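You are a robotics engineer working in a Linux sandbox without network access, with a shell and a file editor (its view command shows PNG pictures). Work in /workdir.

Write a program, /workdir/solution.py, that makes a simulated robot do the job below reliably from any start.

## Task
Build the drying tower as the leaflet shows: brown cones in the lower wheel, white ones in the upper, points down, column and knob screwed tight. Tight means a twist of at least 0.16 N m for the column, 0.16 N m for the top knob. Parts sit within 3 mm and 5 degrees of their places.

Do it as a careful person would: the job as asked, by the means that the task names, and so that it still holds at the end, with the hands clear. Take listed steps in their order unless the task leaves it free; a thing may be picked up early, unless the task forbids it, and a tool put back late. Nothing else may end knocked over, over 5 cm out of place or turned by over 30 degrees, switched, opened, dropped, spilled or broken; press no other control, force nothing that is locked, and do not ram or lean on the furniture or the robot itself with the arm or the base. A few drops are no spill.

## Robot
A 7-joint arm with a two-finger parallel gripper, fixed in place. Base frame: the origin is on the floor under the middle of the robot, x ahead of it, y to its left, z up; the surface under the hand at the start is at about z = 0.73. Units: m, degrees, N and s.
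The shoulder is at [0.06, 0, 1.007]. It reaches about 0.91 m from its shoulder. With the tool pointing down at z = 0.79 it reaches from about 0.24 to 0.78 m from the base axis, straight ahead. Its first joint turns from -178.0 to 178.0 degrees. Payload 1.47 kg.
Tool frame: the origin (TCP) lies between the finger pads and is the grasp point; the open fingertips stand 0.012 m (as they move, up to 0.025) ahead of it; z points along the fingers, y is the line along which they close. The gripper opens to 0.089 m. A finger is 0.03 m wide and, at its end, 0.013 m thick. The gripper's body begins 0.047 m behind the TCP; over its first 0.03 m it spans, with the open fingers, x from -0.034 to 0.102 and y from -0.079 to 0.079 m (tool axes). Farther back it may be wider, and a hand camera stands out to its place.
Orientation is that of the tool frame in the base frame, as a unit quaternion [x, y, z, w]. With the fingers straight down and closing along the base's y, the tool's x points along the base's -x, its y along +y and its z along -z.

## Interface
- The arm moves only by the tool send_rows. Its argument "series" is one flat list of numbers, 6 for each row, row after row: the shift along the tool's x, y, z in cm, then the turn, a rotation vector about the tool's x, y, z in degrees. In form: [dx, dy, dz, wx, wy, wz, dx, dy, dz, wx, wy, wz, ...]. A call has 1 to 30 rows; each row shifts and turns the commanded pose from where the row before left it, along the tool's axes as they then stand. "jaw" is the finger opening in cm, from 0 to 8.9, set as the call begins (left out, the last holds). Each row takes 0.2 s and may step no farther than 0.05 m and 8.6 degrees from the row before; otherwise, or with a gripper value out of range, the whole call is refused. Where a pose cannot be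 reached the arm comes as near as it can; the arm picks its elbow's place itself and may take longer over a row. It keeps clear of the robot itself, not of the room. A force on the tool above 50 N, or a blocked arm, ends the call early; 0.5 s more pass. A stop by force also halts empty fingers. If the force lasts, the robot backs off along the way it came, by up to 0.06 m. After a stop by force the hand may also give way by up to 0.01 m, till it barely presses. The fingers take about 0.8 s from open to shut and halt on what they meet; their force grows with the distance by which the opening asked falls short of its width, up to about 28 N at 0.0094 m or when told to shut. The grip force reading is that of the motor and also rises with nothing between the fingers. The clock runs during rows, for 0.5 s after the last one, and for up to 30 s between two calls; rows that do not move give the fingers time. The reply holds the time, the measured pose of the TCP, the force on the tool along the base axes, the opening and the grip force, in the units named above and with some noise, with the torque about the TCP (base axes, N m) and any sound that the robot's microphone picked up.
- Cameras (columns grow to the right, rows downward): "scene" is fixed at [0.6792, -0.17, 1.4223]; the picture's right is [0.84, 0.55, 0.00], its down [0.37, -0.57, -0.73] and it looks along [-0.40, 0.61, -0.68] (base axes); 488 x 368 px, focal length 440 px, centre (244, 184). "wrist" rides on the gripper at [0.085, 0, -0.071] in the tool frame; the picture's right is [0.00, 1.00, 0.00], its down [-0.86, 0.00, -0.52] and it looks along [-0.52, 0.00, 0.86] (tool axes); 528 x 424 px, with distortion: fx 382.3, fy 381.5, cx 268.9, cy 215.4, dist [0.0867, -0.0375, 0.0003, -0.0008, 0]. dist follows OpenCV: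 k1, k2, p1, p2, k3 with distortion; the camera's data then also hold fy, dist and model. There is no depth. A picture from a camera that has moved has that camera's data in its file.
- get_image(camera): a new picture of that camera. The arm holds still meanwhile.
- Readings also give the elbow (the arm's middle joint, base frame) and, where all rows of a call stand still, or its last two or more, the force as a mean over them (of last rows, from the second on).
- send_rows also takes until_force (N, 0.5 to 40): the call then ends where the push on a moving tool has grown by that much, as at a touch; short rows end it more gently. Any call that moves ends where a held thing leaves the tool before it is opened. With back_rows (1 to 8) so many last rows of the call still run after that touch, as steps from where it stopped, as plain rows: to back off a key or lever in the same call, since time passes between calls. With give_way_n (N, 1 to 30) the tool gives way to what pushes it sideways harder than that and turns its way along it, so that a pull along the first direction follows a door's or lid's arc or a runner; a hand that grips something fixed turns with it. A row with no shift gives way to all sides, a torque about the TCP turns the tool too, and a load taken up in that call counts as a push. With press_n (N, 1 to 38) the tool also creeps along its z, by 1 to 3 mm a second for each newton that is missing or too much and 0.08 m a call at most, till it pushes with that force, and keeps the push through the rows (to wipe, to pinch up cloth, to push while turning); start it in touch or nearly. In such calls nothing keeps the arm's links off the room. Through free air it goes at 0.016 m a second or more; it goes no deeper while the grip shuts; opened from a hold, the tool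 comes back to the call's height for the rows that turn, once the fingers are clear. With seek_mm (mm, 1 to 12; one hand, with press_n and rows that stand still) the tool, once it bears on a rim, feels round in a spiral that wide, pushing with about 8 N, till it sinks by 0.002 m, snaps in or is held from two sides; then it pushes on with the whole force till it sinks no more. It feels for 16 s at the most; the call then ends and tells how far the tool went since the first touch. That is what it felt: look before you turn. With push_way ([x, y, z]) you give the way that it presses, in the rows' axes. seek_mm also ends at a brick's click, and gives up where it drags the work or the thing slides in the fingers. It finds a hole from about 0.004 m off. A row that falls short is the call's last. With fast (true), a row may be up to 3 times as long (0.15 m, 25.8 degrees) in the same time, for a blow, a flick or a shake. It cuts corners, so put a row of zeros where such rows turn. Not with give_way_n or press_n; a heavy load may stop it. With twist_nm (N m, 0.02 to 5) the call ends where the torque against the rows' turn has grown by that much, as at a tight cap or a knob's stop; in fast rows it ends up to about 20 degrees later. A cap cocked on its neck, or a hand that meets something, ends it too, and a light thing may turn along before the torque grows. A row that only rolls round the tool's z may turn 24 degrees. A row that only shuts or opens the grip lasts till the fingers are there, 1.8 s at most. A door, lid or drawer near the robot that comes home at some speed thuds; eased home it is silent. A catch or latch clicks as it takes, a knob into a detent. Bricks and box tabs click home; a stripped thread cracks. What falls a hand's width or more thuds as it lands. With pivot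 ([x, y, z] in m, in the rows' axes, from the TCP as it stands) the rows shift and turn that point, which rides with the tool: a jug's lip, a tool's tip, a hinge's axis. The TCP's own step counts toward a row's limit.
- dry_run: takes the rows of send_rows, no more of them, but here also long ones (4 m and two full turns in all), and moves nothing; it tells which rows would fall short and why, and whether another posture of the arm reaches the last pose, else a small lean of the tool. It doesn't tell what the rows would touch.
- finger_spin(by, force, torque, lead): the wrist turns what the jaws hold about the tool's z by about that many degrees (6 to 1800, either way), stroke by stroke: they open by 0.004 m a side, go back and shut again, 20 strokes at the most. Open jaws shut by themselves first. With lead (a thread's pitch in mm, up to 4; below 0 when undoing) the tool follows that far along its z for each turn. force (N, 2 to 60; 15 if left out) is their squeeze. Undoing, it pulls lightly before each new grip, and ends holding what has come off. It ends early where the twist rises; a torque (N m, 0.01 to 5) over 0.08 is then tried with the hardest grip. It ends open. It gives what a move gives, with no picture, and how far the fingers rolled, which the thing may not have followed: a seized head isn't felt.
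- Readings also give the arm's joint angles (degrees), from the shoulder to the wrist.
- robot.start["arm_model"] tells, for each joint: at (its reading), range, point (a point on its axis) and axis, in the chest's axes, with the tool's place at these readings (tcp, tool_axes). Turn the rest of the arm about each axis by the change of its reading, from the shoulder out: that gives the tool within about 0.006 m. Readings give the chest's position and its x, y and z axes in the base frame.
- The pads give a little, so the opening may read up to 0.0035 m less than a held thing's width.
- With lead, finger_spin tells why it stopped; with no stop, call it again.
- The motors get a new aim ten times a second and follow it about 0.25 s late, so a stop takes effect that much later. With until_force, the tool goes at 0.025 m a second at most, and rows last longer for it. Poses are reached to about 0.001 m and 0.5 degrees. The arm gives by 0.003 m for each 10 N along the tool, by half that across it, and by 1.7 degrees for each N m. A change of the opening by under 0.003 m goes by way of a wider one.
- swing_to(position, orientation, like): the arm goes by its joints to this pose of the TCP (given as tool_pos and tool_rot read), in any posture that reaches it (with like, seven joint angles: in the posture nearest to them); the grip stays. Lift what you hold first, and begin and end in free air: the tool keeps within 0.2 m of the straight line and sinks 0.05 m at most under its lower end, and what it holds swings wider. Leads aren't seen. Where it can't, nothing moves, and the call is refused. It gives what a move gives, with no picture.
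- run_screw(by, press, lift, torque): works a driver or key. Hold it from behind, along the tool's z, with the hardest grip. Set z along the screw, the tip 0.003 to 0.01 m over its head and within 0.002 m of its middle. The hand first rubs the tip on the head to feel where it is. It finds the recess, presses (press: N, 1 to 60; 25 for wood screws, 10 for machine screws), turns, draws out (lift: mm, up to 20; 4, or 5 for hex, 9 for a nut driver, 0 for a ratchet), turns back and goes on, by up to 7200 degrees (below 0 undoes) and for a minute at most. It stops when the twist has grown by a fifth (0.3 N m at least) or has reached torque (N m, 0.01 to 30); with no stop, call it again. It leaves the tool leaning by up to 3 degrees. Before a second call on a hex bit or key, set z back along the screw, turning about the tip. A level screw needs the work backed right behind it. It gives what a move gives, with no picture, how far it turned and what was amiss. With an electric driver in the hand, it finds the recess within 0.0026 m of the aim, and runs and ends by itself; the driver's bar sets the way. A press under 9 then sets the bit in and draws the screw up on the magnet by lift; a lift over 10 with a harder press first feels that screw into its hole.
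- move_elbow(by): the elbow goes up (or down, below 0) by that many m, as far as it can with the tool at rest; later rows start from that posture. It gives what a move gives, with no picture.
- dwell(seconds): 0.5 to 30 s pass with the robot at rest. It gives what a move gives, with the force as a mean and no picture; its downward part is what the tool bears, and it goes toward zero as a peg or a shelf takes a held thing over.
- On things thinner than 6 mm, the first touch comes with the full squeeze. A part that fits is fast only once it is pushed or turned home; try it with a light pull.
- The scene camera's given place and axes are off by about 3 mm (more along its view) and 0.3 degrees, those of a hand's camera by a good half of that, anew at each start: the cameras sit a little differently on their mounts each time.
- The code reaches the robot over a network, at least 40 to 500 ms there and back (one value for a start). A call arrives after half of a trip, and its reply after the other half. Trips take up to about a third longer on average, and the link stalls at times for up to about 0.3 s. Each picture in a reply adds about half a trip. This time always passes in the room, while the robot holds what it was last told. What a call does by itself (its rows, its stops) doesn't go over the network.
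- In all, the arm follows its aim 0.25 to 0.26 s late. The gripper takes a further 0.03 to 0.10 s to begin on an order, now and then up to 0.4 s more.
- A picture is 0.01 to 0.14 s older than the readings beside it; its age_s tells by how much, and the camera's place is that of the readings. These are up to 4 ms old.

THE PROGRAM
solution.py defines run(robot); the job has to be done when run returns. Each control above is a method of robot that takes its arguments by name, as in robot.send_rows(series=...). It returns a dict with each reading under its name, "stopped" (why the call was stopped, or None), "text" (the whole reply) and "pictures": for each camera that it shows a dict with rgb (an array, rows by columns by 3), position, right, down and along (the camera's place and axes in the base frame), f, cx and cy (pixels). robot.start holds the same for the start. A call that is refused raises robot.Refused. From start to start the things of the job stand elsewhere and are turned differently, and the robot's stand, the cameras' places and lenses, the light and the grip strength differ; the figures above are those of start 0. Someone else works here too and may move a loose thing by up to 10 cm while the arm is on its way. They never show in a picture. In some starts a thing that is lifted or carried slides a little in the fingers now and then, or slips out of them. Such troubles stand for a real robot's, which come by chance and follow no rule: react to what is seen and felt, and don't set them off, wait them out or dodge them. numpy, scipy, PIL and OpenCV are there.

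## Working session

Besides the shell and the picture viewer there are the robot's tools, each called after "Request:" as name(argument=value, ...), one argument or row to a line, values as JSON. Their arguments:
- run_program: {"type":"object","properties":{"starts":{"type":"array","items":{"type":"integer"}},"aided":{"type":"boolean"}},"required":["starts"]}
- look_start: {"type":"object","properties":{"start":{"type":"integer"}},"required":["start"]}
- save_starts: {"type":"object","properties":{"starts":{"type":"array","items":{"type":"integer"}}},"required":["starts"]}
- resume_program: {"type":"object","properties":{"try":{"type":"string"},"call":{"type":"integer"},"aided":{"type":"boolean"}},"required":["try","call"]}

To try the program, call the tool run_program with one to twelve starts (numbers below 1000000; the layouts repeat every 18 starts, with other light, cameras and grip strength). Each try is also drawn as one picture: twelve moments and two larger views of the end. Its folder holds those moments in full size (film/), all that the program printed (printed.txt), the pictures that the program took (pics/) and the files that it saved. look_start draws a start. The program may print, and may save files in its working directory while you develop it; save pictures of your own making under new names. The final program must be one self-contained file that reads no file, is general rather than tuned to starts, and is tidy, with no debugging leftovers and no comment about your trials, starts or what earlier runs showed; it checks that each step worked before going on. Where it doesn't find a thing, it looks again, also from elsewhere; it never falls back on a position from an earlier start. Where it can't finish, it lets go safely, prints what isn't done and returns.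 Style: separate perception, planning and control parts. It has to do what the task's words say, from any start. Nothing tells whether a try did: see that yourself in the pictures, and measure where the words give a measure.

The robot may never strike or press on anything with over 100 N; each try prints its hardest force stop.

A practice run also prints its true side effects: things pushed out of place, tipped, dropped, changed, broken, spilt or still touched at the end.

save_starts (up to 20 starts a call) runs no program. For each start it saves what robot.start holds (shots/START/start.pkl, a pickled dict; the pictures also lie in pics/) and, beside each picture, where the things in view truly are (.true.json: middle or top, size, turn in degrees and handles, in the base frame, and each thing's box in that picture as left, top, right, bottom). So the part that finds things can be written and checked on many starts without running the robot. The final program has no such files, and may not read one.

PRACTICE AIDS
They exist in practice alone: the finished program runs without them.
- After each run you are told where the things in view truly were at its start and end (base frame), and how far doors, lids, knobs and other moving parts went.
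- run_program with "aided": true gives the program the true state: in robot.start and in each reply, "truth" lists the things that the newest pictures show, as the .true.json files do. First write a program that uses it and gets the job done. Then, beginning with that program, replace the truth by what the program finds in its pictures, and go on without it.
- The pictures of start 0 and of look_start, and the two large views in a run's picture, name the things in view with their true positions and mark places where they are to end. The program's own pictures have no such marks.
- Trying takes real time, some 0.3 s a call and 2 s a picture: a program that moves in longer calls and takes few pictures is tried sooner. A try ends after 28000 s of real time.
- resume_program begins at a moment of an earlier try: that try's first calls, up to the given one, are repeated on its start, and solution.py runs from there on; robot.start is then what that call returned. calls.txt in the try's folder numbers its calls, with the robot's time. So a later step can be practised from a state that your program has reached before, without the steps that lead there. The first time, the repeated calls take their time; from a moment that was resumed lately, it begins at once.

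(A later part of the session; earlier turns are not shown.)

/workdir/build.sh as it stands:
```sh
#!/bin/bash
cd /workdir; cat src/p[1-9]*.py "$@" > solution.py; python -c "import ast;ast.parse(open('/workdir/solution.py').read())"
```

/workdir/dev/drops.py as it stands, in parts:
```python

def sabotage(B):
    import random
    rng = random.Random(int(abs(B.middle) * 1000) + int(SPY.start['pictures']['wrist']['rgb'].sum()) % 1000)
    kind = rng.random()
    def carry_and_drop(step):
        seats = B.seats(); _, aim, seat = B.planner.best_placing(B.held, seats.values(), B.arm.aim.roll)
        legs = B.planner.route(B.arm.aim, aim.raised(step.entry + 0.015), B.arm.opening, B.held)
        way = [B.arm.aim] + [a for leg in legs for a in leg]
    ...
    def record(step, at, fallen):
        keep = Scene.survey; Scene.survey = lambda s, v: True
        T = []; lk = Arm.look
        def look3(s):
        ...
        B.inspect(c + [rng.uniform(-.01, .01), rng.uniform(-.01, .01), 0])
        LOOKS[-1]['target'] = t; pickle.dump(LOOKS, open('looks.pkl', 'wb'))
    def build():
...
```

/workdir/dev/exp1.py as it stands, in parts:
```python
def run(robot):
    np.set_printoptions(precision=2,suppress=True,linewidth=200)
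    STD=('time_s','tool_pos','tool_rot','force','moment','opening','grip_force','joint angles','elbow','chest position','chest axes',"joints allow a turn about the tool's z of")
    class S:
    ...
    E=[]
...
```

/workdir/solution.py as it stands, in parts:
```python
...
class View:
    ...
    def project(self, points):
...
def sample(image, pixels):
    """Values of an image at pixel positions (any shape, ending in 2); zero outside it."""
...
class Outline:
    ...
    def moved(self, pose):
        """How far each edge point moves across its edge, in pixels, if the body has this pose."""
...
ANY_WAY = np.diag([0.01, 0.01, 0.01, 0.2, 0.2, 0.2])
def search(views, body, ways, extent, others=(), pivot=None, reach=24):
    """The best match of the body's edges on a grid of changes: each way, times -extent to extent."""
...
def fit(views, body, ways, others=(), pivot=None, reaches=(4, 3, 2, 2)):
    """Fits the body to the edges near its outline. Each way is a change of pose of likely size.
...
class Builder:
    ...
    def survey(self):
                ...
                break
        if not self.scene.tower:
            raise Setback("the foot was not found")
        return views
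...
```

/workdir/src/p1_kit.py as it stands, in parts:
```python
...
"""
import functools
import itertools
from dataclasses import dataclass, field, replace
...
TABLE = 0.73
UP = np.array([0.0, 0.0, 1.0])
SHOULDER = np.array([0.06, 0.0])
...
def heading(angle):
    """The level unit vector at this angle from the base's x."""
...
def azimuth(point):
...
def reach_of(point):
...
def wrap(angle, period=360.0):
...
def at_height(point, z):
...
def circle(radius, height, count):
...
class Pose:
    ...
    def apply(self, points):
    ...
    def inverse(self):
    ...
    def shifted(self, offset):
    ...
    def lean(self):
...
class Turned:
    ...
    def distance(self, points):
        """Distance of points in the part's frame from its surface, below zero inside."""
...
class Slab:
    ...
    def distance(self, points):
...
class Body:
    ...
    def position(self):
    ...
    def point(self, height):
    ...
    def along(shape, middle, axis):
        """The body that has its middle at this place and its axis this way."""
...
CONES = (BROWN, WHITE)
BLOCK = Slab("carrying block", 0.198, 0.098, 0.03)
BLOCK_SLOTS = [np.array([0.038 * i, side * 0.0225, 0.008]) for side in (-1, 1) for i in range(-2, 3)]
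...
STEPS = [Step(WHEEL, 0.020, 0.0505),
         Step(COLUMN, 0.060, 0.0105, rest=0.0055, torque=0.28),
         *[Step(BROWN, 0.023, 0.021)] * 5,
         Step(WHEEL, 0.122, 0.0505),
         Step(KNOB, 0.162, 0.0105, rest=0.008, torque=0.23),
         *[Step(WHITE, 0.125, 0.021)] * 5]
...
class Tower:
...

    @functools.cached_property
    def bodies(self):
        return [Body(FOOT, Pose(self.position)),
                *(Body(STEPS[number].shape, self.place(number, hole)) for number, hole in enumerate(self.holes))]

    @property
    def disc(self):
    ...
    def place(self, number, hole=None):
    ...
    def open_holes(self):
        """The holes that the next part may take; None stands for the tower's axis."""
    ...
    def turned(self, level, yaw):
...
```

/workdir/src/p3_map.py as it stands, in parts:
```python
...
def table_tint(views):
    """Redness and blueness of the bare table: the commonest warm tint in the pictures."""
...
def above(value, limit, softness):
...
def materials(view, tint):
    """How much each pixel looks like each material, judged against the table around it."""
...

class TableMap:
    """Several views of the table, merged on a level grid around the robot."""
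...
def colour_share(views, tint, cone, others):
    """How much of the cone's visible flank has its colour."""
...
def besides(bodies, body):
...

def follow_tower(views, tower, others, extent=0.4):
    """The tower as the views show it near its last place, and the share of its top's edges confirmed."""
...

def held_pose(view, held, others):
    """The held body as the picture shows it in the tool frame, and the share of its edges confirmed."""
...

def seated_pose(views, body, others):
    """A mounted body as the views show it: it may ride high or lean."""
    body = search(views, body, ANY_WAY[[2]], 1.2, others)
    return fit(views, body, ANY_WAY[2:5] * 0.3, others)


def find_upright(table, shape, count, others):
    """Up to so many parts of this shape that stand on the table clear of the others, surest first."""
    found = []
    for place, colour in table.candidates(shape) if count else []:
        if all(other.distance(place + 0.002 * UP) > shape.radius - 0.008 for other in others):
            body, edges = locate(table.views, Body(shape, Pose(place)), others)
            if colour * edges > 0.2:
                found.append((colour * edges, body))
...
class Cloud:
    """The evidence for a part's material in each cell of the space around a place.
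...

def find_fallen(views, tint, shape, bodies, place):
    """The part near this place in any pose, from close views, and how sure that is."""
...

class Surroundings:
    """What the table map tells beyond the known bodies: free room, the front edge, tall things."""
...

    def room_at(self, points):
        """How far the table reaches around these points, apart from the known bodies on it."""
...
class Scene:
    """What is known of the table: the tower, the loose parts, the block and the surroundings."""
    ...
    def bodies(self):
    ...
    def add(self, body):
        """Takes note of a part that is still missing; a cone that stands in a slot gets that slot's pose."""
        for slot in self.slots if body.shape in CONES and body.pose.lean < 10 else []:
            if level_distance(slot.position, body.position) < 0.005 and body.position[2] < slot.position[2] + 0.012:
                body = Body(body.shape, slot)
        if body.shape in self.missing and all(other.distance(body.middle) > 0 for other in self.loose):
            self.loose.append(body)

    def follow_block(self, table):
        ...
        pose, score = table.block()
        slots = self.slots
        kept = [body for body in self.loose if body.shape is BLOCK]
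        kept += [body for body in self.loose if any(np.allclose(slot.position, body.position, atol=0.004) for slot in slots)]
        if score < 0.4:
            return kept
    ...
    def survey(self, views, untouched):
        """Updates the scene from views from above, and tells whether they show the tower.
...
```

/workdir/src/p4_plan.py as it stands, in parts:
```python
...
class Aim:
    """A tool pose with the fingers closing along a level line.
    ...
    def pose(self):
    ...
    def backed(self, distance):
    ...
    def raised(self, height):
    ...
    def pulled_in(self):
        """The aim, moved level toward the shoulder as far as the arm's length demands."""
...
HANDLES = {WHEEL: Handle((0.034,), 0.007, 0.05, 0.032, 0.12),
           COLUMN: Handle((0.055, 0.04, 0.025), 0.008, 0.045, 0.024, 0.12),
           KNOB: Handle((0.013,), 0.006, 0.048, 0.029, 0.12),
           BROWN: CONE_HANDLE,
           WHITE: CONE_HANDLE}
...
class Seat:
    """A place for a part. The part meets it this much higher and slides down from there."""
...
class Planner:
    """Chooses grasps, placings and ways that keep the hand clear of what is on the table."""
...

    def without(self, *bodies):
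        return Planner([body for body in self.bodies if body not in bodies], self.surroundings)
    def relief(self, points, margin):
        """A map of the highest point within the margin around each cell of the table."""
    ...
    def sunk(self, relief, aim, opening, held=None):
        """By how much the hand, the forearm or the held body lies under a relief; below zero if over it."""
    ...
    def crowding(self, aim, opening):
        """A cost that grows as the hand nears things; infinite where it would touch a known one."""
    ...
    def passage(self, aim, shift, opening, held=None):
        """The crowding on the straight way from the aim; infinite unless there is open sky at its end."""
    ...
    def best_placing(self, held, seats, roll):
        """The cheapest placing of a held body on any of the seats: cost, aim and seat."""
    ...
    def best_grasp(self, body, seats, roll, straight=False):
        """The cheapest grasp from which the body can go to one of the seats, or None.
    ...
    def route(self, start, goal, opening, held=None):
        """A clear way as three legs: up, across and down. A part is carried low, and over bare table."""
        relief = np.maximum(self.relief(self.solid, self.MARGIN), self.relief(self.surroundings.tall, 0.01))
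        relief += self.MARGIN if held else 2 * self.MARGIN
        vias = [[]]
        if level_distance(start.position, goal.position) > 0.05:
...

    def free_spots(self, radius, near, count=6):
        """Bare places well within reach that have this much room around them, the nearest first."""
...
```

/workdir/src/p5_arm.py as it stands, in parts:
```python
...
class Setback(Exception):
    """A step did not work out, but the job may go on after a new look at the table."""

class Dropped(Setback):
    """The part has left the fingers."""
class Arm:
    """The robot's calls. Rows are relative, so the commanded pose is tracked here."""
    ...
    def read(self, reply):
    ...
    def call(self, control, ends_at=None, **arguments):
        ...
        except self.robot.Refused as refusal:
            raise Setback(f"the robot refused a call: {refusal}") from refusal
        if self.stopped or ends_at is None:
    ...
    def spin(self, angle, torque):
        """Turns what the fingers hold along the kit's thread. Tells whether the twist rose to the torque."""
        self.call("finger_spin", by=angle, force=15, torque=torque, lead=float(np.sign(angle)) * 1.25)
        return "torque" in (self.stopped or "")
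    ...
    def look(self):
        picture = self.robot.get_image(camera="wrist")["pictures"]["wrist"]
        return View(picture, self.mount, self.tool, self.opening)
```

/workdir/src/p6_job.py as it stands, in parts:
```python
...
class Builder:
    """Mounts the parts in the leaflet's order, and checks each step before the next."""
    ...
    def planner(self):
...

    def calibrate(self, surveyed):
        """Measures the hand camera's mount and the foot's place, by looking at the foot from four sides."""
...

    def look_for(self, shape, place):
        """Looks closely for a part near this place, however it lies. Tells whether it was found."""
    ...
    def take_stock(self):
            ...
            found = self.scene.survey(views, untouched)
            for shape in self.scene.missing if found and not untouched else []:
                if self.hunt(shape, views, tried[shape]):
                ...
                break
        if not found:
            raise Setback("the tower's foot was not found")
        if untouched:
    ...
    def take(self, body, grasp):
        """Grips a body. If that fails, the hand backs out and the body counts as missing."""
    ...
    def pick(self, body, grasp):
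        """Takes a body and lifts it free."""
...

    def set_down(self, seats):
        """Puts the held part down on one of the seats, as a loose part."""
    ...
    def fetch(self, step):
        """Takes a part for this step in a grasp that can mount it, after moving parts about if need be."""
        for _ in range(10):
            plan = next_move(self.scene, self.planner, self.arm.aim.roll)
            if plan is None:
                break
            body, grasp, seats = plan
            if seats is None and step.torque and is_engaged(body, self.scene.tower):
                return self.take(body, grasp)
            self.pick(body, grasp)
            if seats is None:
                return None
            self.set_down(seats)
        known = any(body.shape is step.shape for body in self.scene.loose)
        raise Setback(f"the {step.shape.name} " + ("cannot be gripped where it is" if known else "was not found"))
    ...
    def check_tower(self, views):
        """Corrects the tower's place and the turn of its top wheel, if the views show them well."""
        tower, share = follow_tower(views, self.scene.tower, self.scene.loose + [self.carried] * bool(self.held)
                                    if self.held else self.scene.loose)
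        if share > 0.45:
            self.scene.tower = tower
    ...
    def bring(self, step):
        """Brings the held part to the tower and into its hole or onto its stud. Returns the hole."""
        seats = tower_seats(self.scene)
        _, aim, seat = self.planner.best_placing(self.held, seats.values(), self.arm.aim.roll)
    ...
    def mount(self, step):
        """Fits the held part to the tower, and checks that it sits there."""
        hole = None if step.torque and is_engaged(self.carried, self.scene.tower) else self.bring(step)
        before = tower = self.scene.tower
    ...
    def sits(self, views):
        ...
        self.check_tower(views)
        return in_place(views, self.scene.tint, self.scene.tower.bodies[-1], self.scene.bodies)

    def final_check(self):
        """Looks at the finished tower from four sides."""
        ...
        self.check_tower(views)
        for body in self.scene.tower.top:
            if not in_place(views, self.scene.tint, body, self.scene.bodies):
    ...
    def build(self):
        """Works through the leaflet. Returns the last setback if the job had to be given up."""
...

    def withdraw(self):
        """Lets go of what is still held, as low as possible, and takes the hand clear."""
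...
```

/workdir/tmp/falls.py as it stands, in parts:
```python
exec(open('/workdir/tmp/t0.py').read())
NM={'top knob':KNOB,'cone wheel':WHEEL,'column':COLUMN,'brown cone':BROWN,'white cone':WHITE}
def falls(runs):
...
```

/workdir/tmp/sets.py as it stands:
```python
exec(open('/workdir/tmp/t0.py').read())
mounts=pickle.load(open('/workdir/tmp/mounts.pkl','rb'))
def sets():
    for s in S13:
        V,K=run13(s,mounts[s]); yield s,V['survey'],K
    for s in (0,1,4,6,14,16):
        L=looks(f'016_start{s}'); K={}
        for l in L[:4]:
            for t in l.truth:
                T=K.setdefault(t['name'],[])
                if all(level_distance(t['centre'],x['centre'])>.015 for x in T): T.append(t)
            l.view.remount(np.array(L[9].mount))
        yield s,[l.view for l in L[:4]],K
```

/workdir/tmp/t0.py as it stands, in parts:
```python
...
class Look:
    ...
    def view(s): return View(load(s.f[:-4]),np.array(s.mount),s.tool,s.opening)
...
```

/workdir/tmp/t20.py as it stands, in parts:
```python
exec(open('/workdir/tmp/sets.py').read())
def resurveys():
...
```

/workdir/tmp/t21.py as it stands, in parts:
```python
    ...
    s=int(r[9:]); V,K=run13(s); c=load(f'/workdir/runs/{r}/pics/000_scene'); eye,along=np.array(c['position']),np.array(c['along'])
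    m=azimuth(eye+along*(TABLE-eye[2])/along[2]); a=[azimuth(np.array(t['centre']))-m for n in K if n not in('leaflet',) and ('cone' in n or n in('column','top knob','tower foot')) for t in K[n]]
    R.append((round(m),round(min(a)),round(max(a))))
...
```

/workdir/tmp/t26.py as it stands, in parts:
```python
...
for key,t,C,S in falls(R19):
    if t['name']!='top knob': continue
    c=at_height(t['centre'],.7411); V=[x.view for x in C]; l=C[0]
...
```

View /workdir/runs/016_start0/film.png

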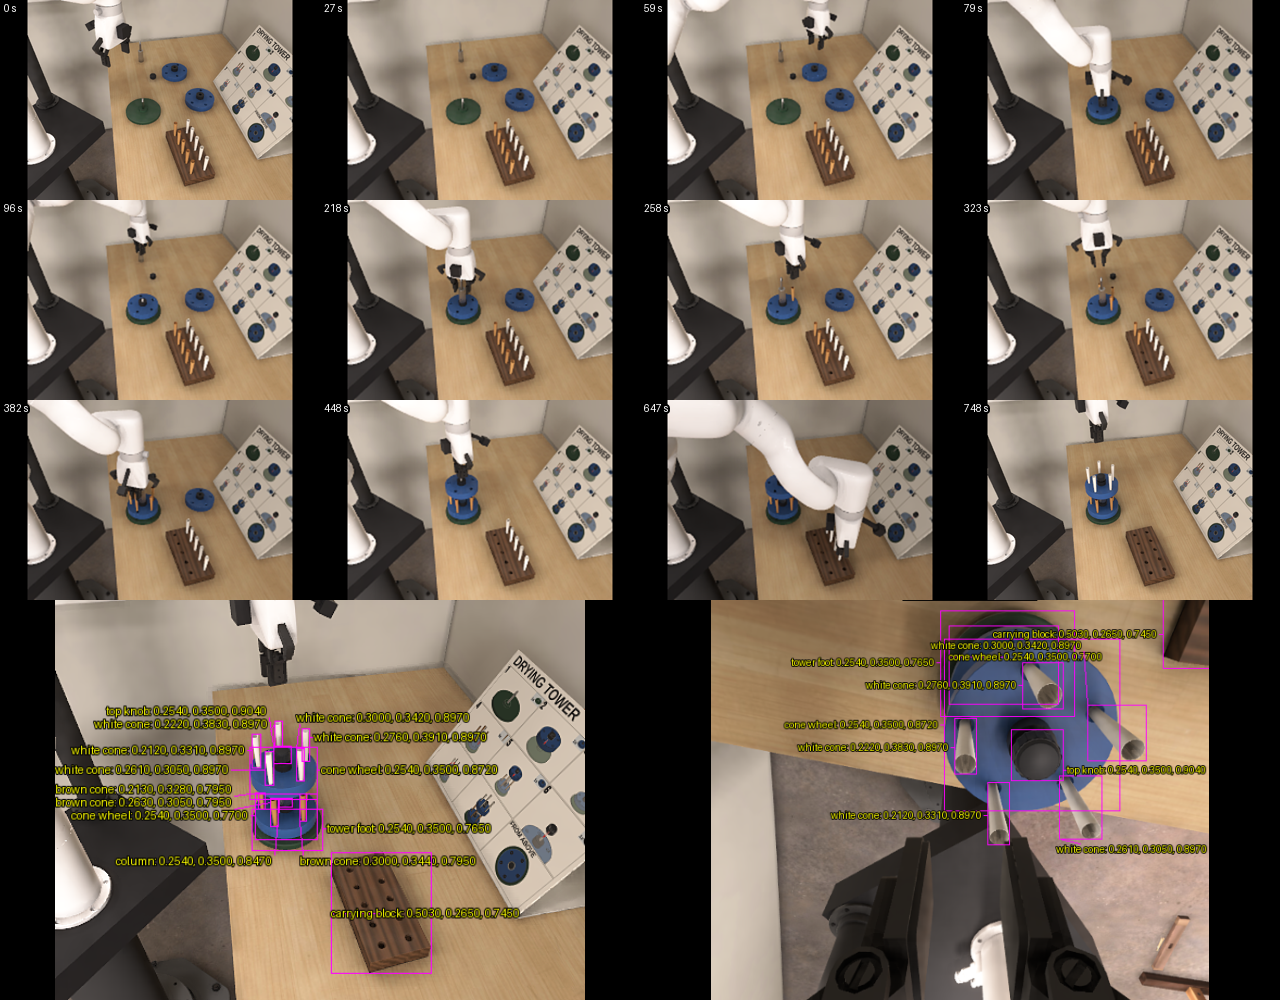

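```bash
cd /workdir; grep -n "def verify" -A22 runs/019_start2/solution.py | head -40
python - <<'EOF'
import re
def sub(path, a, b, n=1):
    s=open(path).read(); assert s.count(a)>=1,(path,a); open(path,'w').write(s.replace(a,b,n))
sub('src/p1_kit.py','import functools\n','import collections\nimport contextlib\nimport functools\n')
sub('src/p5_arm.py','''class Dropped(Setback):''','''class Refusal(Setback):
    """The robot would not make a call; nothing has moved."""


class Dropped(Setback):''')
sub('src/p5_arm.py','raise Setback(f"the robot refused','raise Refusal(f"the robot refused')

sub('src/p3_map.py','''class TableMap:''','''def table_reaches(views, angle):
    """Whether the views show bare table in this direction from the robot."""
    points = at_height(SHOULDER, TABLE) + np.outer(np.arange(0.4, 0.9, 0.01), heading(angle))
    tint = table_tint(views)
    return np.max([sample(materials(view, tint)["table"], view.project(points)) for view in views], axis=0).sum() > 5


class TableMap:''')
sub('src/p3_map.py','''def seated_pose(views, body, others):
    """A mounted body as the views show it: it may ride high or lean."""
    body = search(views, body, ANY_WAY[[2]], 1.2, others)
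    return fit(views, body, ANY_WAY[2:5] * 0.3, others)
''','''def seated_pose(views, body, others):
    """A mounted body as the views show it: it may ride high or lean."""
    body = search(views, body, ANY_WAY[[2]], 1.2, others)
    return fit(views, body, ANY_WAY[2:5] * 0.3, others)


def in_place(views, tint, body, bodies):
    """Whether the views show a mounted body upright and all the way down."""
    others = besides(bodies, body)
    seen, share = seated_pose(views, body, others)
    coloured = body.shape not in CONES or colour_share(views, tint, seen, others) > 0.3
    return share > 0.4 and coloured and abs(seen.position[2] - body.position[2]) < 0.004 and seen.pose.lean < 5
''')
sub('src/p3_map.py','''class Surroundings:''','''def hints(views, scene, shape, centres):
    """Places around the centres where views from above suggest a missing part, the likeliest first."""
    clouds = (Cloud(views, scene.tint, shape, scene.bodies, at_height(centre, TABLE + 0.05), 0.28, 0.004)
              for centre in centres)
    guesses = sorted((guess for cloud in clouds for guess in cloud.guesses(5)), key=lambda guess: -guess[0])
    return [body.middle for evidence, body in guesses if evidence > 0.12 and scene.surroundings.covers(body.middle)][:4]


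class Surroundings:''')
sub('src/p3_map.py','''    def room_at(self, points):''','''    def covers(self, point):
        """Whether the point lies over the table, and within the arm's reach."""
        return reach_of(point) < 0.85 and self.room_at(point + circle(0.08, 0.0, 12)).max() > 0.01

    def room_at(self, points):''')
sub('src/p3_map.py','''        """Takes note of a part that is still missing; a cone that stands in a slot gets that slot's pose."""
''','''        """Takes note of a part if one like it is missing, and tells so. A cone in a slot gets that slot's pose."""
''')
sub('src/p3_map.py','''        if body.shape in self.missing and all(other.distance(body.middle) > 0 for other in self.loose):
            self.loose.append(body)
''','''        new = body.shape in self.missing and all(other.distance(body.middle) > 0 for other in self.loose)
        if new:
            self.loose.append(body)
        return new

    def remove(self, body):
        """Forgets a loose part, or a cone in the uppermost wheel."""
        if body in self.loose:
            self.loose.remove(body)
        else:
            self.tower = self.tower.without(body)

    def stands_ready(self, body):
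        """Whether a loose part stands as the kit has it: a cone in a slot, any other upright on the table."""
        if body.shape in CONES:
            return any(np.allclose(slot.position, body.position, atol=0.004) for slot in self.slots) and body.pose.lean < 4
        return body.pose.lean < 4 and body.position[2] < TABLE + 0.004
''')
sub('src/p3_map.py','''        slots = self.slots
        kept = [body for body in self.loose if body.shape is BLOCK]
        kept += [body for body in self.loose if any(np.allclose(slot.position, body.position, atol=0.004) for slot in slots)]
''','''        kept = [body for body in self.loose if body.shape is BLOCK]
        kept += [body for body in self.loose if body.shape in CONES and self.stands_ready(body)]
''')

sub('src/p4_plan.py','''    def without(self, *bodies):''','''    @functools.cached_property
    def canopy(self):
        """The relief that ways through the air keep above."""
        return np.maximum(self.relief(self.solid, self.MARGIN), self.relief(self.surroundings.tall, 0.01)) + self.MARGIN

    def without(self, *bodies):''')
sub('src/p4_plan.py','''        relief = np.maximum(self.relief(self.solid, self.MARGIN), self.relief(self.surroundings.tall, 0.01))
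        relief += self.MARGIN if held else 2 * self.MARGIN
''','''        relief = self.canopy if held else self.canopy + self.MARGIN
''')
sub('src/p4_plan.py','''    def free_spots(self''','''    def in_the_clear(self, aim, opening):
        """An aim near this one that the arm reaches with room around the hand; rather aside than higher up."""
        shifts = [np.zeros(3), *(length * heading(angle) for length in (0.04, 0.08, 0.13) for angle in range(0, 360, 45))]
        options = [aim.shifted(shift).pulled_in() for shift in shifts]
        for _ in range(2):
            options = [option.raised(max(self.sunk(self.canopy, option, opening), 0)).pulled_in() for option in options]
        return min(options, key=lambda option: np.linalg.norm((option.position - aim.position) * [1, 1, 1.5])
                   + (not option.reachable))

    def free_spots(self''')
open('src/p4_plan.py','a').write('''
    def stands(self, shape, slots, near):
        """Seats off the tower where a part can stand: free slots for a cone, bare table for the others."""
        if shape in CONES:
            return [Seat(slot, BLOCK.height - BLOCK_SLOTS[0][2]) for slot in slots
                    if Body(shape, slot.shifted(0.03 * UP)).distance(self.solid).min() > 0.002]
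        return [Seat(Pose(spot)) for spot in self.free_spots(shape.radius + 0.035, near)]

    def beds(self, shape, near):
        """Seats where a part lies with its top toward the robot, from where it can be stood up."""
        spots = self.free_spots(0.07, at_height(SHOULDER, TABLE) + 0.58 * heading(azimuth(near)))
        return [Seat(Body.along(shape, spot + shape.radius * UP, heading(azimuth(spot) + turn)).pose)
                for spot in spots if shape is not WHEEL for turn in (140, 180, 220)]


def tower_seat(tower, hole):
    """The seat of the tower's next part. A wheel's holes lie over those below, or one points outward."""
    step = STEPS[tower.done]
    if step.shape is WHEEL:
        tower = tower.turned(tower.done > 0, tower.yaws[0] if tower.done else azimuth(tower.position))
    return Seat(tower.place(tower.done, hole), step.entry, keyed=step.shape is WHEEL)


def tower_seats(tower, loose):
    """The seats for the tower's next part that no loose body covers, by their holes."""
    points = np.vstack([np.zeros(3), *(body.pose.apply(body.shape.skin) for body in loose)])
    seats = {hole: tower_seat(tower, hole) for hole in tower.open_holes()}
    return {hole: seat for hole, seat in seats.items()
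            if Body(STEPS[tower.done].shape, seat.pose).distance(points).min() > 0}


def is_engaged(body, tower):
    """Whether a part that is to be screwed on next already sits on its stud."""
    step, offset = STEPS[tower.done], body.position - tower.place(tower.done).position
    return bool(step.torque) and body.pose.lean < 4 and np.hypot(*offset[:2]) < 0.003 and offset[2] < step.entry - 0.0015


@dataclass(frozen=True)
class Move:
    """A part to take, its grasp, and the seats off the tower where it may go; none if it is to be mounted."""

    body: Body
    grasp: Grasp
    seats: tuple = ()


class Strategy:
    """Decides which part to move next for the leaflet's current step, and where to."""

    def __init__(self, scene, roll):
        self.scene, self.roll, self.step = scene, roll, STEPS[scene.tower.done]
        self.planner = Planner(scene.bodies, scene.surroundings)

    def next_move(self):
        """Fallen parts go first, while there is most room around them; of the others the farthest. May be None."""
        parts = sorted((body for body in self.scene.loose if body.shape is self.step.shape),
                       key=lambda body: -reach_of(body.position))
        groups = [[body for body in parts if self.scene.stands_ready(body) == ready] for ready in (False, True)]
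        moves = (way(self.planner, body) for group in groups
                 for way in (self.to_tower, self.aside, self.room_for) for body in group)
        return next((move for move in moves if move), None)

    def to_tower(self, planner, body):
        seats = tower_seats(self.scene.tower, besides(self.scene.loose, body)).values()
        grasp = planner.best_grasp(body, seats, self.roll, straight=bool(self.step.torque))
        return grasp and Move(body, grasp)

    def aside(self, planner, body, wanted=None):
        """A move to a better place off the tower, out of the way of a wanted move."""
        for seats in (planner.stands(body.shape, self.scene.slots, body.middle), planner.beds(body.shape, body.middle)):
            seats = tuple(seat for seat in seats if not (wanted and self.hinders(Body(body.shape, seat.pose), wanted)))
            grasp = planner.best_grasp(body, seats, self.roll) if seats else None
            if grasp:
                return Move(body, grasp, seats)
        return None

    def hinders(self, other, move):
        alone, handle, aim = Planner([other], self.scene.surroundings), HANDLES[move.body.shape], move.grasp.aim
        held = Body(move.body.shape, aim.pose.inverse() * move.body.pose)
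        return np.isinf(alone.crowding(aim, handle.wide) + alone.passage(aim, -handle.standoff * aim.pose.axis, handle.wide)
                        + alone.passage(aim, move.grasp.way_out, move.grasp.width, held))

    def room_for(self, planner, body):
        """A move of a neighbour that keeps the hand from a body."""
        movable = [other for other in self.scene.loose if other.shape is not BLOCK and other is not body]
        movable += self.scene.tower.cones if self.step.shape in CONES else []
        movable.sort(key=lambda other: body.distance(other.pose.apply(other.shape.skin)).min())
        for count in (1, 2, 4, 10):
            freed = planner.without(*movable[:count])
            wanted = self.to_tower(freed, body) or self.aside(freed, body)
            for other in movable[:count] if wanted else []:
                if self.hinders(other, wanted):
                    due = other.shape is self.step.shape and other in self.scene.loose
                    move = (due and self.to_tower(planner, other)) or self.aside(planner, other, wanted)
                    if move:
                        return move
        return None
''')

sub('src/p6_job.py','''        for _ in range(10):
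            plan = next_move(self.scene, self.planner, self.arm.aim.roll)
            if plan is None:
                break
            body, grasp, seats = plan
            if seats is None and step.torque and is_engaged(body, self.scene.tower):
                return self.take(body, grasp)
            self.pick(body, grasp)
            if seats is None:
                return None
            self.set_down(seats)
''','''        for _ in range(10):
            move = Strategy(self.scene, self.arm.aim.roll).next_move()
            if move is None:
                break
            if not move.seats and is_engaged(move.body, self.scene.tower):
                self.take(move.body, move.grasp)
                return
            self.pick(move.body, move.grasp)
            if not move.seats:
                return
            self.set_down(move.seats)
''')
sub('src/p6_job.py','''        tower, share = follow_tower(views, self.scene.tower, self.scene.loose + [self.carried] * bool(self.held)
                                    if self.held else self.scene.loose)
''','''        tower, share = follow_tower(views, self.scene.tower, self.scene.loose + ([self.carried] if self.held else []))
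''')
sub('src/p6_job.py','seats = tower_seats(self.scene)','seats = tower_seats(self.scene.tower, self.scene.loose)')
sub('src/p6_job.py','None if step.torque and is_engaged(','None if is_engaged(')
sub('src/p6_job.py','for body in self.scene.tower.top:','for body in self.scene.tower.cones:')
sub('src/p6_job.py','''            for shape in self.scene.missing if found and not untouched else []:''','''            for shape in [] if untouched else self.scene.missing:''')
sub('src/p6_job.py','''        if not found:
            raise Setback("the tower's foot''','''        if not self.scene.tower:
            raise Setback("the tower's foot''')
EOF
cat > dev/debug.py <<'EOF'


# ---- development harness ----
import pickle, time, traceback, sys
np.set_printoptions(precision=1, suppress=True, linewidth=200)
LOGF = open('dev.log', 'w')
def log(*a):
    print(*a, file=LOGF); LOGF.flush()
def pk(p): return None if p is None else (p.position.tolist(), p.rotation.as_quat().tolist())
def bk(b): return None if b is None else (b.shape.name, pk(b.pose))
class Spy:
    def __init__(s, robot):
        s.r = robot; s.start = robot.start; s.Refused = robot.Refused; s.truth = robot.start.get('truth'); s.n = 0; s.t = 0; s.last = robot.start
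    def __getattr__(s, name):
        def f(**k):
            s.n += 1
            r = getattr(s.r, name)(**k)
            if r.get('truth'): s.truth = r['truth']
            if 'time_s' in r: s.t = r['time_s']; s.last = r
            if name not in ('get_image', 'dry_run') and ((r.get('stopped') and 'changed by as much' not in r['stopped']) or 'heard' in r['text'] or name == 'finger_spin' or 'press_n' in k):
                extra = [l for l in r['text'].split('\n')[11:] if not l.startswith(('joints allow', 'chest'))]
                log(f'    #{s.n} {name} p={r["tool_pos"]} F={r["force"]} o={r["opening"]}', str(extra)[:(130 if 'seek_mm' not in k else 190)])
            return r
        return f
NAMES = {'foot': 'tower foot', 'wheel': 'cone wheel', 'knob': 'top knob'}
def truth_err(body):
    if body is None: return ''
    T = [t for t in (SPY.truth or []) if t['name'] == NAMES.get(body.shape.name, body.shape.name)]
    if not T: return ''
    c = body.point(body.shape.height / 2); t = min(T, key=lambda t: np.linalg.norm(np.array(t['centre']) - c))
    s = f"err {(c - t['centre']) * 1e3} lean {body.pose.lean:.1f}/{t['tilt']}"
    if body.shape is WHEEL: s += f" yaw {wrap(body.pose.yaw - t['yaw'], 72):.1f}"
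    return s
def wrap_fn(name, after):
    f = globals()[name]
    def g(*a, **k):
        r = f(*a, **k); after(r, *a); return r
    globals()[name] = g
def where(p): return f'({reach_of(p):.2f}@{azimuth(p):.0f} z{(p[2] - TABLE) * 1e3:.0f})'
def brief(x):
    if isinstance(x, Grasp): x = x.aim
    if isinstance(x, Aim): return f'r={reach_of(x.position):.3f} roll={x.roll:.0f} pitch={x.pitch:.0f}'
    if isinstance(x, Body): return f'{x.shape.name}{where(x.middle)} lean {x.pose.lean:.0f}'
    if isinstance(x, Step): return x.shape.name
    if isinstance(x, Turned): return x.name
    if isinstance(x, np.ndarray): return where(x)
    if isinstance(x, (tuple, list)) and x and isinstance(x[0], Seat): return f'{len(x)} seats lean {x[0].pose.lean:.0f}'
    return ''
LOOKS = []
def run(robot):
    global SPY
    SPY = Spy(robot); B = Builder(SPY); quiet = [0]
    look = Arm.look
    def look2(s):
        v = look(s)
        T = B.scene.tower
        LOOKS.append(dict(n=SPY.n, tag=[f.name for f in traceback.extract_stack()[:-1] if f.name in Builder.__dict__][-3:], tool=pk(s.tool), opening=s.opening, mount=s.mount.tolist(), truth=SPY.truth,
                          held=bk(B.held), loose=[bk(b) for b in B.scene.loose], tower=T and (T.position.tolist(), T.holes, T.yaws), tint=B.scene.tint))
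        pickle.dump(LOOKS, open('looks.pkl', 'wb'))
        return v
    Arm.look = look2
    def traced(name):
        f = getattr(Builder, name)
        def g(s, *a, **k):
            log(f'#{SPY.n} t={SPY.t} cpu={time.process_time():.0f} {name} {" ".join(map(brief, a))} J={np.round(s.arm.joints).astype(int).tolist()}')
            return f(s, *a, **k)
        setattr(Builder, name, g)
    for n in ('survey', 'calibrate', 'take', 'mount', 'set_down', 'screw', 'look_for', 'final_check', 'recover', 'withdraw'): traced(n)
    sv = Scene.survey
    def sv2(s, views, untouched):
        quiet[0] += 1; r = sv(s, views, untouched); quiet[0] -= 1
        log('  surveyed', r, len(views), ' '.join(f'{b.shape.name[:5]}{where(b.position)}' + (f'lean{b.pose.lean:.0f}' if b.pose.lean > 1 else '') for b in s.loose + s.bodies[:1] if b.shape not in CONES or b.pose.lean > 1), 'missing', [m.name for m in s.missing]); return r
    Scene.survey = sv2
    wrap_fn('locate', lambda r, views, body, *a: quiet[0] or log(f'  locate {body.shape.name} share {r[1]:.2f} moved {(r[0].position - body.position) * 1e3} {wrap(r[0].pose.yaw - body.pose.yaw, 72):.1f}', truth_err(r[0])))
    wrap_fn('held_pose', lambda r, view, held, *a: log(f'  held {held.shape.name} share {r[1]:.2f} at {r[0].position * 1e3} moved {(r[0].position - held.position) * 1e3} turn {(r[0].pose.rotation * held.pose.rotation.inv()).as_rotvec(degrees=True)} o={SPY.last["opening"]}', truth_err(Body(held.shape, view.tool * r[0].pose))))
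    wrap_fn('seated_pose', lambda r, views, body, *a: log(f'  seated {body.shape.name} share {r[1]:.2f} dz {(r[0].position - body.position)[2] * 1e3:.1f} lean {r[0].pose.lean:.1f}', truth_err(body)))
    wrap_fn('follow_tower', lambda r, views, t, *a: quiet[0] or log(f'  tower share {r[1]:.2f} moved {(r[0].position - t.position) * 1e3} {np.subtract(r[0].yaws, t.yaws)}', truth_err(r[0].disc)))
    wrap_fn('find_fallen', lambda r, *a: log(f'  fallen {brief(r[0])} share {r[1]:.2f}', truth_err(r[0])))
    wrap_fn('hints', lambda r, *a: log(f'  hints cpu={time.process_time():.0f}', ' '.join(map(where, r))))
    wrap_fn('in_place', lambda r, *a: r or log('  NOT IN PLACE'))
    low = Builder.lower
    def low2(s, *a, **k):
        r = low(s, *a, **k); log(f'  lowered high={r * 1e3:.1f} {brief(s.arm.aim)} off {(s.arm.tool.position - s.arm.commanded.position) * 1e3}'); return r
    Builder.lower = low2
    init = Setback.__init__
    def init2(s, *a): log(f'#{SPY.n} !!! SETBACK', *a); init(s, *a)
    Setback.__init__ = init2
    if 'sabotage' in globals(): sabotage(B)
    try:
        r = B.build(); B.withdraw(); print('RESULT', r or 'built')
    except Exception:
        log(traceback.format_exc()); print('CRASH', traceback.format_exc()[-300:])
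    log(f'END #{SPY.n} t={SPY.t} done={B.scene.tower and B.scene.tower.done} cpu={time.process_time():.0f}')
EOF
./build.sh dev/debug.py; python -m pyflakes solution.py 2>&1 | head
```

```text
1468:    def verify(self):
1469-        """Looks whether the part mounted last sits in its place."""
1470-        view = self.arm.look()
1471-        self.check_tower(view)
1472-        body = self.scene.tower.bodies[-1]
1473-        seen, share = seated_pose([view], body, besides(self.scene.bodies, body))
1474-
1475-    def build(self):
1476-        self.calibrate(self.survey())
1477-        while self.scene.tower.done < len(STEPS):
1478-            step = STEPS[self.scene.tower.done]
1479-            try:
1480-                self.fetch(step)
1481-                self.mount(step)
1482-            except Setback as setback:
1483-                print("SETBACK", setback)
1484-                self.setbacks = getattr(self, "setbacks", 0) + 1
1485-                if self.setbacks > 3:
1486-                    return
1487-                if isinstance(setback, Dropped):
1488-                    self.held = None
1489-                if self.held:
1490-                    self.set_down(self.rests(self.held.shape, self.arm.tool.position))
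python3.13: No module named pyflakes
```

```bash
cd /workdir; cat > tmp/u1.py <<'EOF'
exec(open('/workdir/tmp/sets.py').read())
import sys
part=int(sys.argv[1]); out={}
for i,(s,V,K) in enumerate(sets()):
    if i%2!=part: continue
    t0=time.time(); S=Scene(); S.survey(V,True); t1=time.time()
    aim=Aim(at_height(S.tower.position,1.0)); rep=[]; worst=0
    while S.tower.done<len(STEPS):
        t=time.time(); m=Strategy(S,aim.roll).next_move(); worst=max(worst,time.time()-t)
        if m is None: rep.append('NONE'); break
        h=HANDLES[m.body.shape]
        Planner(S.bodies,S.surroundings).route(aim,m.grasp.aim.backed(h.standoff).pulled_in(),h.wide)
        S.remove(m.body); held=Body(m.body.shape,m.grasp.aim.pose.inverse()*m.body.pose); P=Planner(S.bodies,S.surroundings)
        if m.seats:
            c,a,seat=P.best_placing(held,m.seats,m.grasp.aim.roll); rep.append(f'ASIDE {m.body.shape.name[:5]} p{m.grasp.aim.pitch:.0f}>{a.pitch:.0f}'); S.add(Body(m.body.shape,seat.pose)); aim=a.backed(.045); continue
        seats=tower_seats(S.tower,S.loose); c,a,seat=P.best_placing(held,seats.values(),m.grasp.aim.roll); hole=next(k for k in seats if seats[k] is seat)
        step=STEPS[S.tower.done]
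        legs=P.route(m.grasp.aim.shifted(m.grasp.way_out),a.raised(step.entry+.015),m.grasp.width,held)
        top=max((x.pose*held.pose).position[2] for l in legs for x in l)-TABLE
        rep.append(f'{m.grasp.aim.roll:.0f}'+(f'p{m.grasp.aim.pitch:.0f}' if abs(m.grasp.aim.pitch)>1 else '')+f'>{a.roll:.0f}'+(f'c{c:.1f}' if c>1.5 else ''))
        T=S.tower
        if step.shape is WHEEL: T=T.turned(T.done>0,(a.pose*held.pose).yaw)
        S.tower=replace(T,holes=(*T.holes,hole)); aim=a.backed(.045)
    print(s,f'{t1-t0:.0f}s {time.time()-t1:.0f}s worst {worst:.1f}',[m.name for m in S.missing],' '.join(rep),flush=True)
EOF
export OMP_NUM_THREADS=1 OPENBLAS_NUM_THREADS=1; (python tmp/u1.py 0 > tmp/o0.txt 2>&1 & python tmp/u1.py 1 > tmp/o1.txt 2>&1; wait); cat tmp/o0.txt tmp/o1.txt
```

```text
Still running in the background as job /tmp/bash_jobs.1000/0894da6e1462 (pid 4468).
```

```bash
cd /workdir; cat tmp/o0.txt tmp/o1.txt
```

```text
18 13s 75s worst 4.2 [] 0>-26 15>0 0>0 0>-40 0>40 0>70 -15>-60 -60>-42 0>0 0>0 0>-10 0>10 0>-10 -15>10
21 9s 78s worst 3.6 [] -30p20>-36 -15>0 0>0 0>-40 -30>40 15>70 30>-60 0>-26 0>0 135>0 -60>-20 -45>-20 -30>0 -30>10
25 10s 62s worst 3.2 [] 15>12 0>0 -60>0 0>-40 0>40 0>60 -15>-60 0>-2 0>0 0>0 0>0 0>-10 0>10 -15>-20
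28 9s 78s worst 3.6 [] 0>-21 0>0 0>0 0>-40 -75>-70 -75>30 30>70 0>14 45>0 0>0 0>-10 0>10 0>-10 -30>10
32 8s 73s worst 4.0 [] 0p10>27 ASIDE colum p20>20 0>0 0>0 15>40 -15>-40 15>70 30>-70 0>-0 ASIDE knob p-10>-10 0>0 0>0 15>20 -15>-10 15>20 30>-10
34 8s 62s worst 3.4 [] 0>-33 -15>0 -60>0 0>-40 0>40 0>60 -15>-60 -15>0 0>0 0>0 0>-20 0>0 0>0 -15>-20
0 7s 78s worst 4.9 [] 0>-26 15>0 0>0 0>-40 0>40 0>70 -15>-60 -60>-43 -15>0 0>0 0>-10 0>10 0>-10 -15>10
4 8s 64s worst 3.7 [] 0p10>2 ASIDE colum p10>10 0>0 -45>0 -45>-40 -45>30 15>70 0>-70 0>-4 0>0 -45>0 0>-10 -45>-20 15>10 0>0
19 10s 75s worst 4.3 [] 0p10>-14 0>0 -45>0 -45>-40 -45>30 0>70 0>-60 0>-18 -15>0 -45>0 -45>-20 -45>-20 -45>0 -60>10
23 11s 73s worst 4.2 [] 0>-14 0>0 0>0 15>30 15>-40 -60>-70 0>70 0>-18 ASIDE knob p10>10 0>0 15>0 15>20 -60>-20 -15>-10 0>10
27 11s 69s worst 4.0 [] 15>25 0>0 0>0 0>40 -15>-40 15>60 30>-60 0>-24 -30>0 0>0 15>20 -15>-20 15>20 30>-10
31 9s 69s worst 4.6 [] 0>-27 0>0 -45>0 -45>-40 -45>-60 -45>30 0>70 0>25 15>0 -45>0 -45>-20 -45>-20 15>20 0>0
33 8s 73s worst 4.4 [] 0p10>-15 ASIDE colum p10>10 15>0 0>0 15>40 -15>-40 15>70 30>-60 -45>-27 -60>0 0>0 15>20 -15>-20 15>20 30>0
35 8s 63s worst 3.1 [] 0p20>-22 15>0 -60>0 -60>-40 0>30 0>70 -15>-60 -30>-1 15>0 -60>0 0>-10 0>10 0>-10 -15>10
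1 8s 71s worst 4.3 [] 0p10>-14 0>0 -45>-40 -45>0 -45>30 0>70 0>-60 -15>-31 -15>0 -45>0 -45>-20 -45>-20 -45>0 -60>10
6 9s 74s worst 3.9 [] 0p30>-27 -15>0 0>0 0>-40 -30>30 15>70 30>-60 0>13 45>0 75>0 -30>-20 -30>-20 15>20 30>20
```

```bash
cd /workdir; grep -h "pick \|set_down\|SETBACK" runs/016_start{1,4,6,14,16}/dev.log runs/019_start{2,3,5,7,8,9}/dev.log | grep -v "cone r=0.[0-9]* roll=[-0-9]* pitch=0 " | awk '{ $2="";$3=""; print}' | cut -c1-110 | grep -v "r=0.[345]" | head -50; cat tmp/o0.txt tmp/o1.txt | grep -E "^(14|16) "
```

```text
#20   pick wheel r=0.748 roll=0 pitch=10 J=[31, 16, 19, 110, -6, 56, -130]
#37   pick column r=0.658 roll=0 pitch=0 J=[57, 14, -9, 123, 0, 33, 15]
#175   the part slipped out of the fingers
#217   no white cone was found
#239   no white cone was found
#261   no white cone was found
#19   pick wheel r=0.712 roll=0 pitch=10 J=[27, 30, 32, 91, -17, 63, -123]
#34   pick column r=0.736 roll=0 pitch=10 J=[46, 25, 5, 108, -3, 37, 0]
#43   set_down J=[75, 58, 15, 56, -15, 58, 6]
#19   pick wheel r=0.815 roll=0 pitch=30 J=[32, 6, 18, 122, -2, 53, -132]
#47   the part slipped out of the fingers
#69   no column was found
#91   no column was found
#113   no column was found
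#19   pick wheel r=0.742 roll=0 pitch=10 J=[39, 15, 22, 110, -7, 56, -129]
#34   pick column r=0.783 roll=0 pitch=20 J=[51, 14, 6, 123, 6, 34, -34]
#43   set_down J=[73, 61, 6, 53, -7, 47, 3]
#176   the part slipped out of the fingers
#195   the part slipped out of the fingers
#214   the part slipped out of the fingers
#246   the fingers met something on their way to the knob
#70   the column did not come tight
#92   no column was found
#114   no column was found
#136   no column was found
#21   pick wheel r=0.673 roll=0 pitch=0 J=[38, 20, 26, 105, -10, 57, -127]
#39   pick column r=0.742 roll=0 pitch=10 J=[57, 25, 3, 104, -2, 51, 3]
#48   set_down J=[86, 60, 15, 51, -15, 60, 5]
#55   pick column r=0.640 roll=0 pitch=0 J=[81, 33, 19, 96, -15, 43, 9]
#251   pick knob r=0.705 roll=135 pitch=0 J=[79, 19, -22, 98, 8, 65, 13]
#19   pick wheel r=0.767 roll=-15 pitch=20 J=[79, -8, 2, 137, 0, 50, -134]
#40   pick column r=0.640 roll=-15 pitch=0 J=[94, -10, -16, 157, -34, 17, 51]
#207   pick knob r=0.610 roll=0 pitch=0 J=[79, -10, 0, 131, 0, 58, 20]
#9   the robot refused a call: it found no way there; nothing moved
#9   the robot refused a call: it found no way there; nothing moved
#20   pick wheel r=0.669 roll=0 pitch=0 J=[37, 13, 17, 112, -5, 55, -130]
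#168   the brown cone does not go into its place
#275   pick knob r=0.616 roll=15 pitch=0 J=[88, 14, -40, 105, 10, 64, -26]
#423   the white cone does not go into its place
#533   the white cone does not go into its place
#37   pick column r=0.611 roll=0 pitch=0 J=[54, -4, -25, 143, -3, 41, -8]
```

Request:
run_program(
  starts=[1,6,14,5],
  aided=true,
)

```text
start 1: the program ran to its end; ended at 1026 s after 355 calls; force stops 0; side effects: none; picture: runs/021_start1/film.png
truly, at the start (base frame, m): tower foot middle [0.422, 0.397, 0.765], turned 44.0 degrees; cone wheel middle [0.186, 0.464, 0.75], turned -124.0 degrees; cone wheel middle [0.23, 0.728, 0.75], turned 163.0 degrees; brown cone middle [0.507, 0.267, 0.78], turned -22.0 degrees; brown cone middle [0.542, 0.252, 0.78], turned -22.0 degrees; brown cone middle [0.578, 0.238, 0.78], turned -22.0 degrees; brown cone middle [0.613, 0.224, 0.78], turned -22.0 degrees; brown cone middle [0.648, 0.209, 0.78], turned -22.0 degrees; white cone middle [0.524, 0.308, 0.78], turned -22.0 degrees; white cone middle [0.559, 0.294, 0.78], turned -22.0 degrees; white cone middle [0.595, 0.28, 0.78], turned -22.0 degrees; white cone middle [0.63, 0.265, 0.78], turned -22.0 degrees; white cone middle [0.665, 0.251, 0.78], turned -22.0 degrees; column middle [0.288, 0.616, 0.786], turned -71.0 degrees; top knob middle [0.329, 0.248, 0.741], turned -8.0 degrees
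truly, at the end (base frame, m): tower foot middle [0.422, 0.396, 0.765], turned 44.0 degrees; cone wheel middle [0.422, 0.397, 0.872], turned -170.0 degrees; cone wheel middle [0.422, 0.397, 0.77], turned 119.0 degrees; brown cone middle [0.464, 0.377, 0.795], turned -33.0 degrees; brown cone middle [0.416, 0.352, 0.795], turned 72.0 degrees; brown cone middle [0.377, 0.388, 0.795], turned 12.0 degrees; white cone middle [0.464, 0.377, 0.897], turned 47.0 degrees; white cone middle [0.416, 0.352, 0.897], turned 39.0 degrees; white cone middle [0.401, 0.438, 0.897], turned 25.0 degrees; white cone middle [0.377, 0.388, 0.897], turned 20.0 degrees; white cone middle [0.454, 0.43, 0.897], turned 48.0 degrees; column middle [0.422, 0.396, 0.847], turned -93.0 degrees; top knob middle [0.422, 0.396, 0.904], turned 132.0 degrees; leaflet middle [0.593, 0.594, 0.863], turned -34.0 degrees; carrying block middle [0.586, 0.259, 0.745], turned -22.0 degrees
RESULT built

start 6: the program ran to its end; ended at 1430 s after 562 calls; force stops 0; side effects: none; picture: runs/021_start6/film.png
truly, at the start (base frame, m): tower foot middle [0.386, 0.357, 0.765], turned 91.0 degrees; cone wheel middle [0.169, 0.493, 0.75], turned 136.0 degrees; cone wheel middle [0.3, 0.781, 0.75], turned 171.0 degrees; brown cone middle [0.591, 0.346, 0.78], turned -74.0 degrees; brown cone middle [0.601, 0.31, 0.78], turned -74.0 degrees; brown cone middle [0.612, 0.273, 0.78], turned -74.0 degrees; brown cone middle [0.622, 0.237, 0.78], turned -74.0 degrees; brown cone middle [0.632, 0.2, 0.78], turned -74.0 degrees; white cone middle [0.634, 0.359, 0.78], turned -74.0 degrees; white cone middle [0.645, 0.322, 0.78], turned -74.0 degrees; white cone middle [0.655, 0.286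, 0.78], turned -74.0 degrees; white cone middle [0.665, 0.249, 0.78], turned -74.0 degrees; white cone middle [0.676, 0.213, 0.78], turned -74.0 degrees; column middle [0.089, 0.586, 0.786], turned -15.0 degrees; top knob middle [0.436, 0.521, 0.741], turned -65.0 degrees; carrying block middle [0.633, 0.279, 0.745], turned -74.0 degrees
truly, at the end (base frame, m): tower foot middle [0.382, 0.346, 0.765], turned 100.0 degrees; cone wheel middle [0.383, 0.346, 0.872], turned 50.0 degrees; cone wheel middle [0.382, 0.346, 0.77], turned 131.0 degrees; brown cone middle [0.386, 0.301, 0.795], turned -107.0 degrees; brown cone middle [0.427, 0.336, 0.795], turned -25.0 degrees; white cone middle [0.412, 0.382, 0.897], turned -134.0 degrees; white cone middle [0.338, 0.336, 0.897], turned -45.0 degrees; white cone middle [0.379, 0.3, 0.897], turned -107.0 degrees; white cone middle [0.359, 0.386, 0.897], turned 25.0 degrees; white cone middle [0.426, 0.329, 0.897], turned -52.0 degrees; top knob middle [0.382, 0.346, 0.904], turned -111.0 degrees; carrying block middle [0.633, 0.279, 0.745], turned -74.0 degrees; leaflet middle [0.67, 0.566, 0.863], turned -39.0 degrees
RESULT built

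start 14: the program ran to its end; ended at 1177 s after 426 calls; force stops 0; side effects: none; picture: runs/021_start14/film.png
truly, at the start (base frame, m): tower foot middle [0.342, 0.452, 0.765], turned -46.0 degrees; cone wheel middle [0.16, 0.562, 0.75], turned -135.0 degrees; cone wheel middle [0.376, 0.672, 0.75], turned 37.0 degrees; brown cone middle [0.479, 0.396, 0.78], turned -58.0 degrees; brown cone middle [0.499, 0.364, 0.78], turned -58.0 degrees; brown cone middle [0.519, 0.331, 0.78], turned -58.0 degrees; brown cone middle [0.539, 0.299, 0.78], turned -58.0 degrees; brown cone middle [0.559, 0.267, 0.78], turned -58.0 degrees; white cone middle [0.517, 0.42, 0.78], turned -58.0 degrees; white cone middle [0.537, 0.387, 0.78], turned -58.0 degrees; white cone middle [0.557, 0.355, 0.78], turned -58.0 degrees; white cone middle [0.577, 0.323, 0.78], turned -58.0 degrees; white cone middle [0.597, 0.291, 0.78], turned -58.0 degrees; column middle [0.248, 0.761, 0.786], turned -69.0 degrees; top knob middle [0.259, 0.374, 0.741], turned -125.0 degrees; carrying block middle [0.538, 0.343, 0.745], turned -58.0 degrees
truly, at the end (base frame, m): tower foot middle [0.342, 0.452, 0.765], turned -46.0 degrees; cone wheel middle [0.342, 0.452, 0.872], turned -158.0 degrees; cone wheel middle [0.342, 0.452, 0.77], turned 57.0 degrees; brown cone middle [0.367, 0.49, 0.795], turned -46.0 degrees; brown cone middle [0.345, 0.406, 0.795], turned -15.0 degrees; brown cone middle [0.299, 0.435, 0.795], turned -39.0 degrees; brown cone middle [0.387, 0.439, 0.795], turned -13.0 degrees; white cone middle [0.367, 0.491, 0.897], turned -42.0 degrees; white cone middle [0.345, 0.406, 0.897], turned -35.0 degrees; white cone middle [0.386, 0.441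, 0.897], turned -44.0 degrees; white cone middle [0.313, 0.487, 0.897], turned -17.0 degrees; white cone middle [0.299, 0.434, 0.897], turned -20.0 degrees; column middle [0.342, 0.452, 0.847], turned -88.0 degrees; top knob middle [0.342, 0.452, 0.904], turned 122.0 degrees; carrying block middle [0.538, 0.343, 0.745], turned -58.0 degrees
RESULT built

start 5: the program ran to its end; ended at 763 s after 234 calls; force stops 0; side effects: none; picture: runs/021_start5/film.png
truly, at the start (base frame, m): tower foot middle [0.284, 0.549, 0.765], turned -69.0 degrees; cone wheel middle [0.063, 0.5, 0.75], turned 110.0 degrees; cone wheel middle [0.117, 0.7, 0.75], turned 29.0 degrees; brown cone middle [0.335, 0.327, 0.78], turned -16.0 degrees; brown cone middle [0.372, 0.316, 0.78], turned -16.0 degrees; brown cone middle [0.408, 0.306, 0.78], turned -16.0 degrees; brown cone middle [0.445, 0.295, 0.78], turned -16.0 degrees; brown cone middle [0.481, 0.284, 0.78], turned -16.0 degrees; white cone middle [0.348, 0.37, 0.78], turned -16.0 degrees; white cone middle [0.385, 0.36, 0.78], turned -16.0 degrees; white cone middle [0.421, 0.349, 0.78], turned -16.0 degrees; white cone middle [0.457, 0.338, 0.78], turned -16.0 degrees; white cone middle [0.494, 0.328, 0.78], turned -16.0 degrees; column middle [-0.118, 0.651, 0.786], turned -61.0 degrees; top knob middle [-0.047, 0.728, 0.741], turned 102.0 degrees; carrying block middle [0.415, 0.327, 0.745], turned -16.0 degrees
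truly, at the end (base frame, m): tower foot middle [0.248, 0.585, 0.765], turned -69.0 degrees; cone wheel middle [0.063, 0.5, 0.75], turned 110.0 degrees; cone wheel middle [0.248, 0.585, 0.77], turned -5.0 degrees; brown cone middle [0.335, 0.327, 0.78], turned -16.0 degrees; brown cone middle [0.372, 0.316, 0.78], turned -16.0 degrees; brown cone middle [0.408, 0.306, 0.78], turned -16.0 degrees; brown cone middle [0.445, 0.295, 0.78], turned -16.0 degrees; brown cone middle [0.481, 0.284, 0.78], turned -16.0 degrees; white cone middle [0.348, 0.37, 0.78], turned -16.0 degrees; white cone middle [0.385, 0.36, 0.78], turned -16.0 degrees; white cone middle [0.421, 0.349, 0.78], turned -16.0 degrees; white cone middle [0.457, 0.338, 0.78], turned -16.0 degrees; white cone middle [0.494, 0.328, 0.78], turned -16.0 degrees; column middle [0.248, 0.585, 0.848], turned 172.0 degrees; top knob middle [-0.047, 0.728, 0.741], turned 102.0 degrees; leaflet middle [0.449, 0.735, 0.863], turned -53.0 degrees
RESULT the arm fell short of its aim
```

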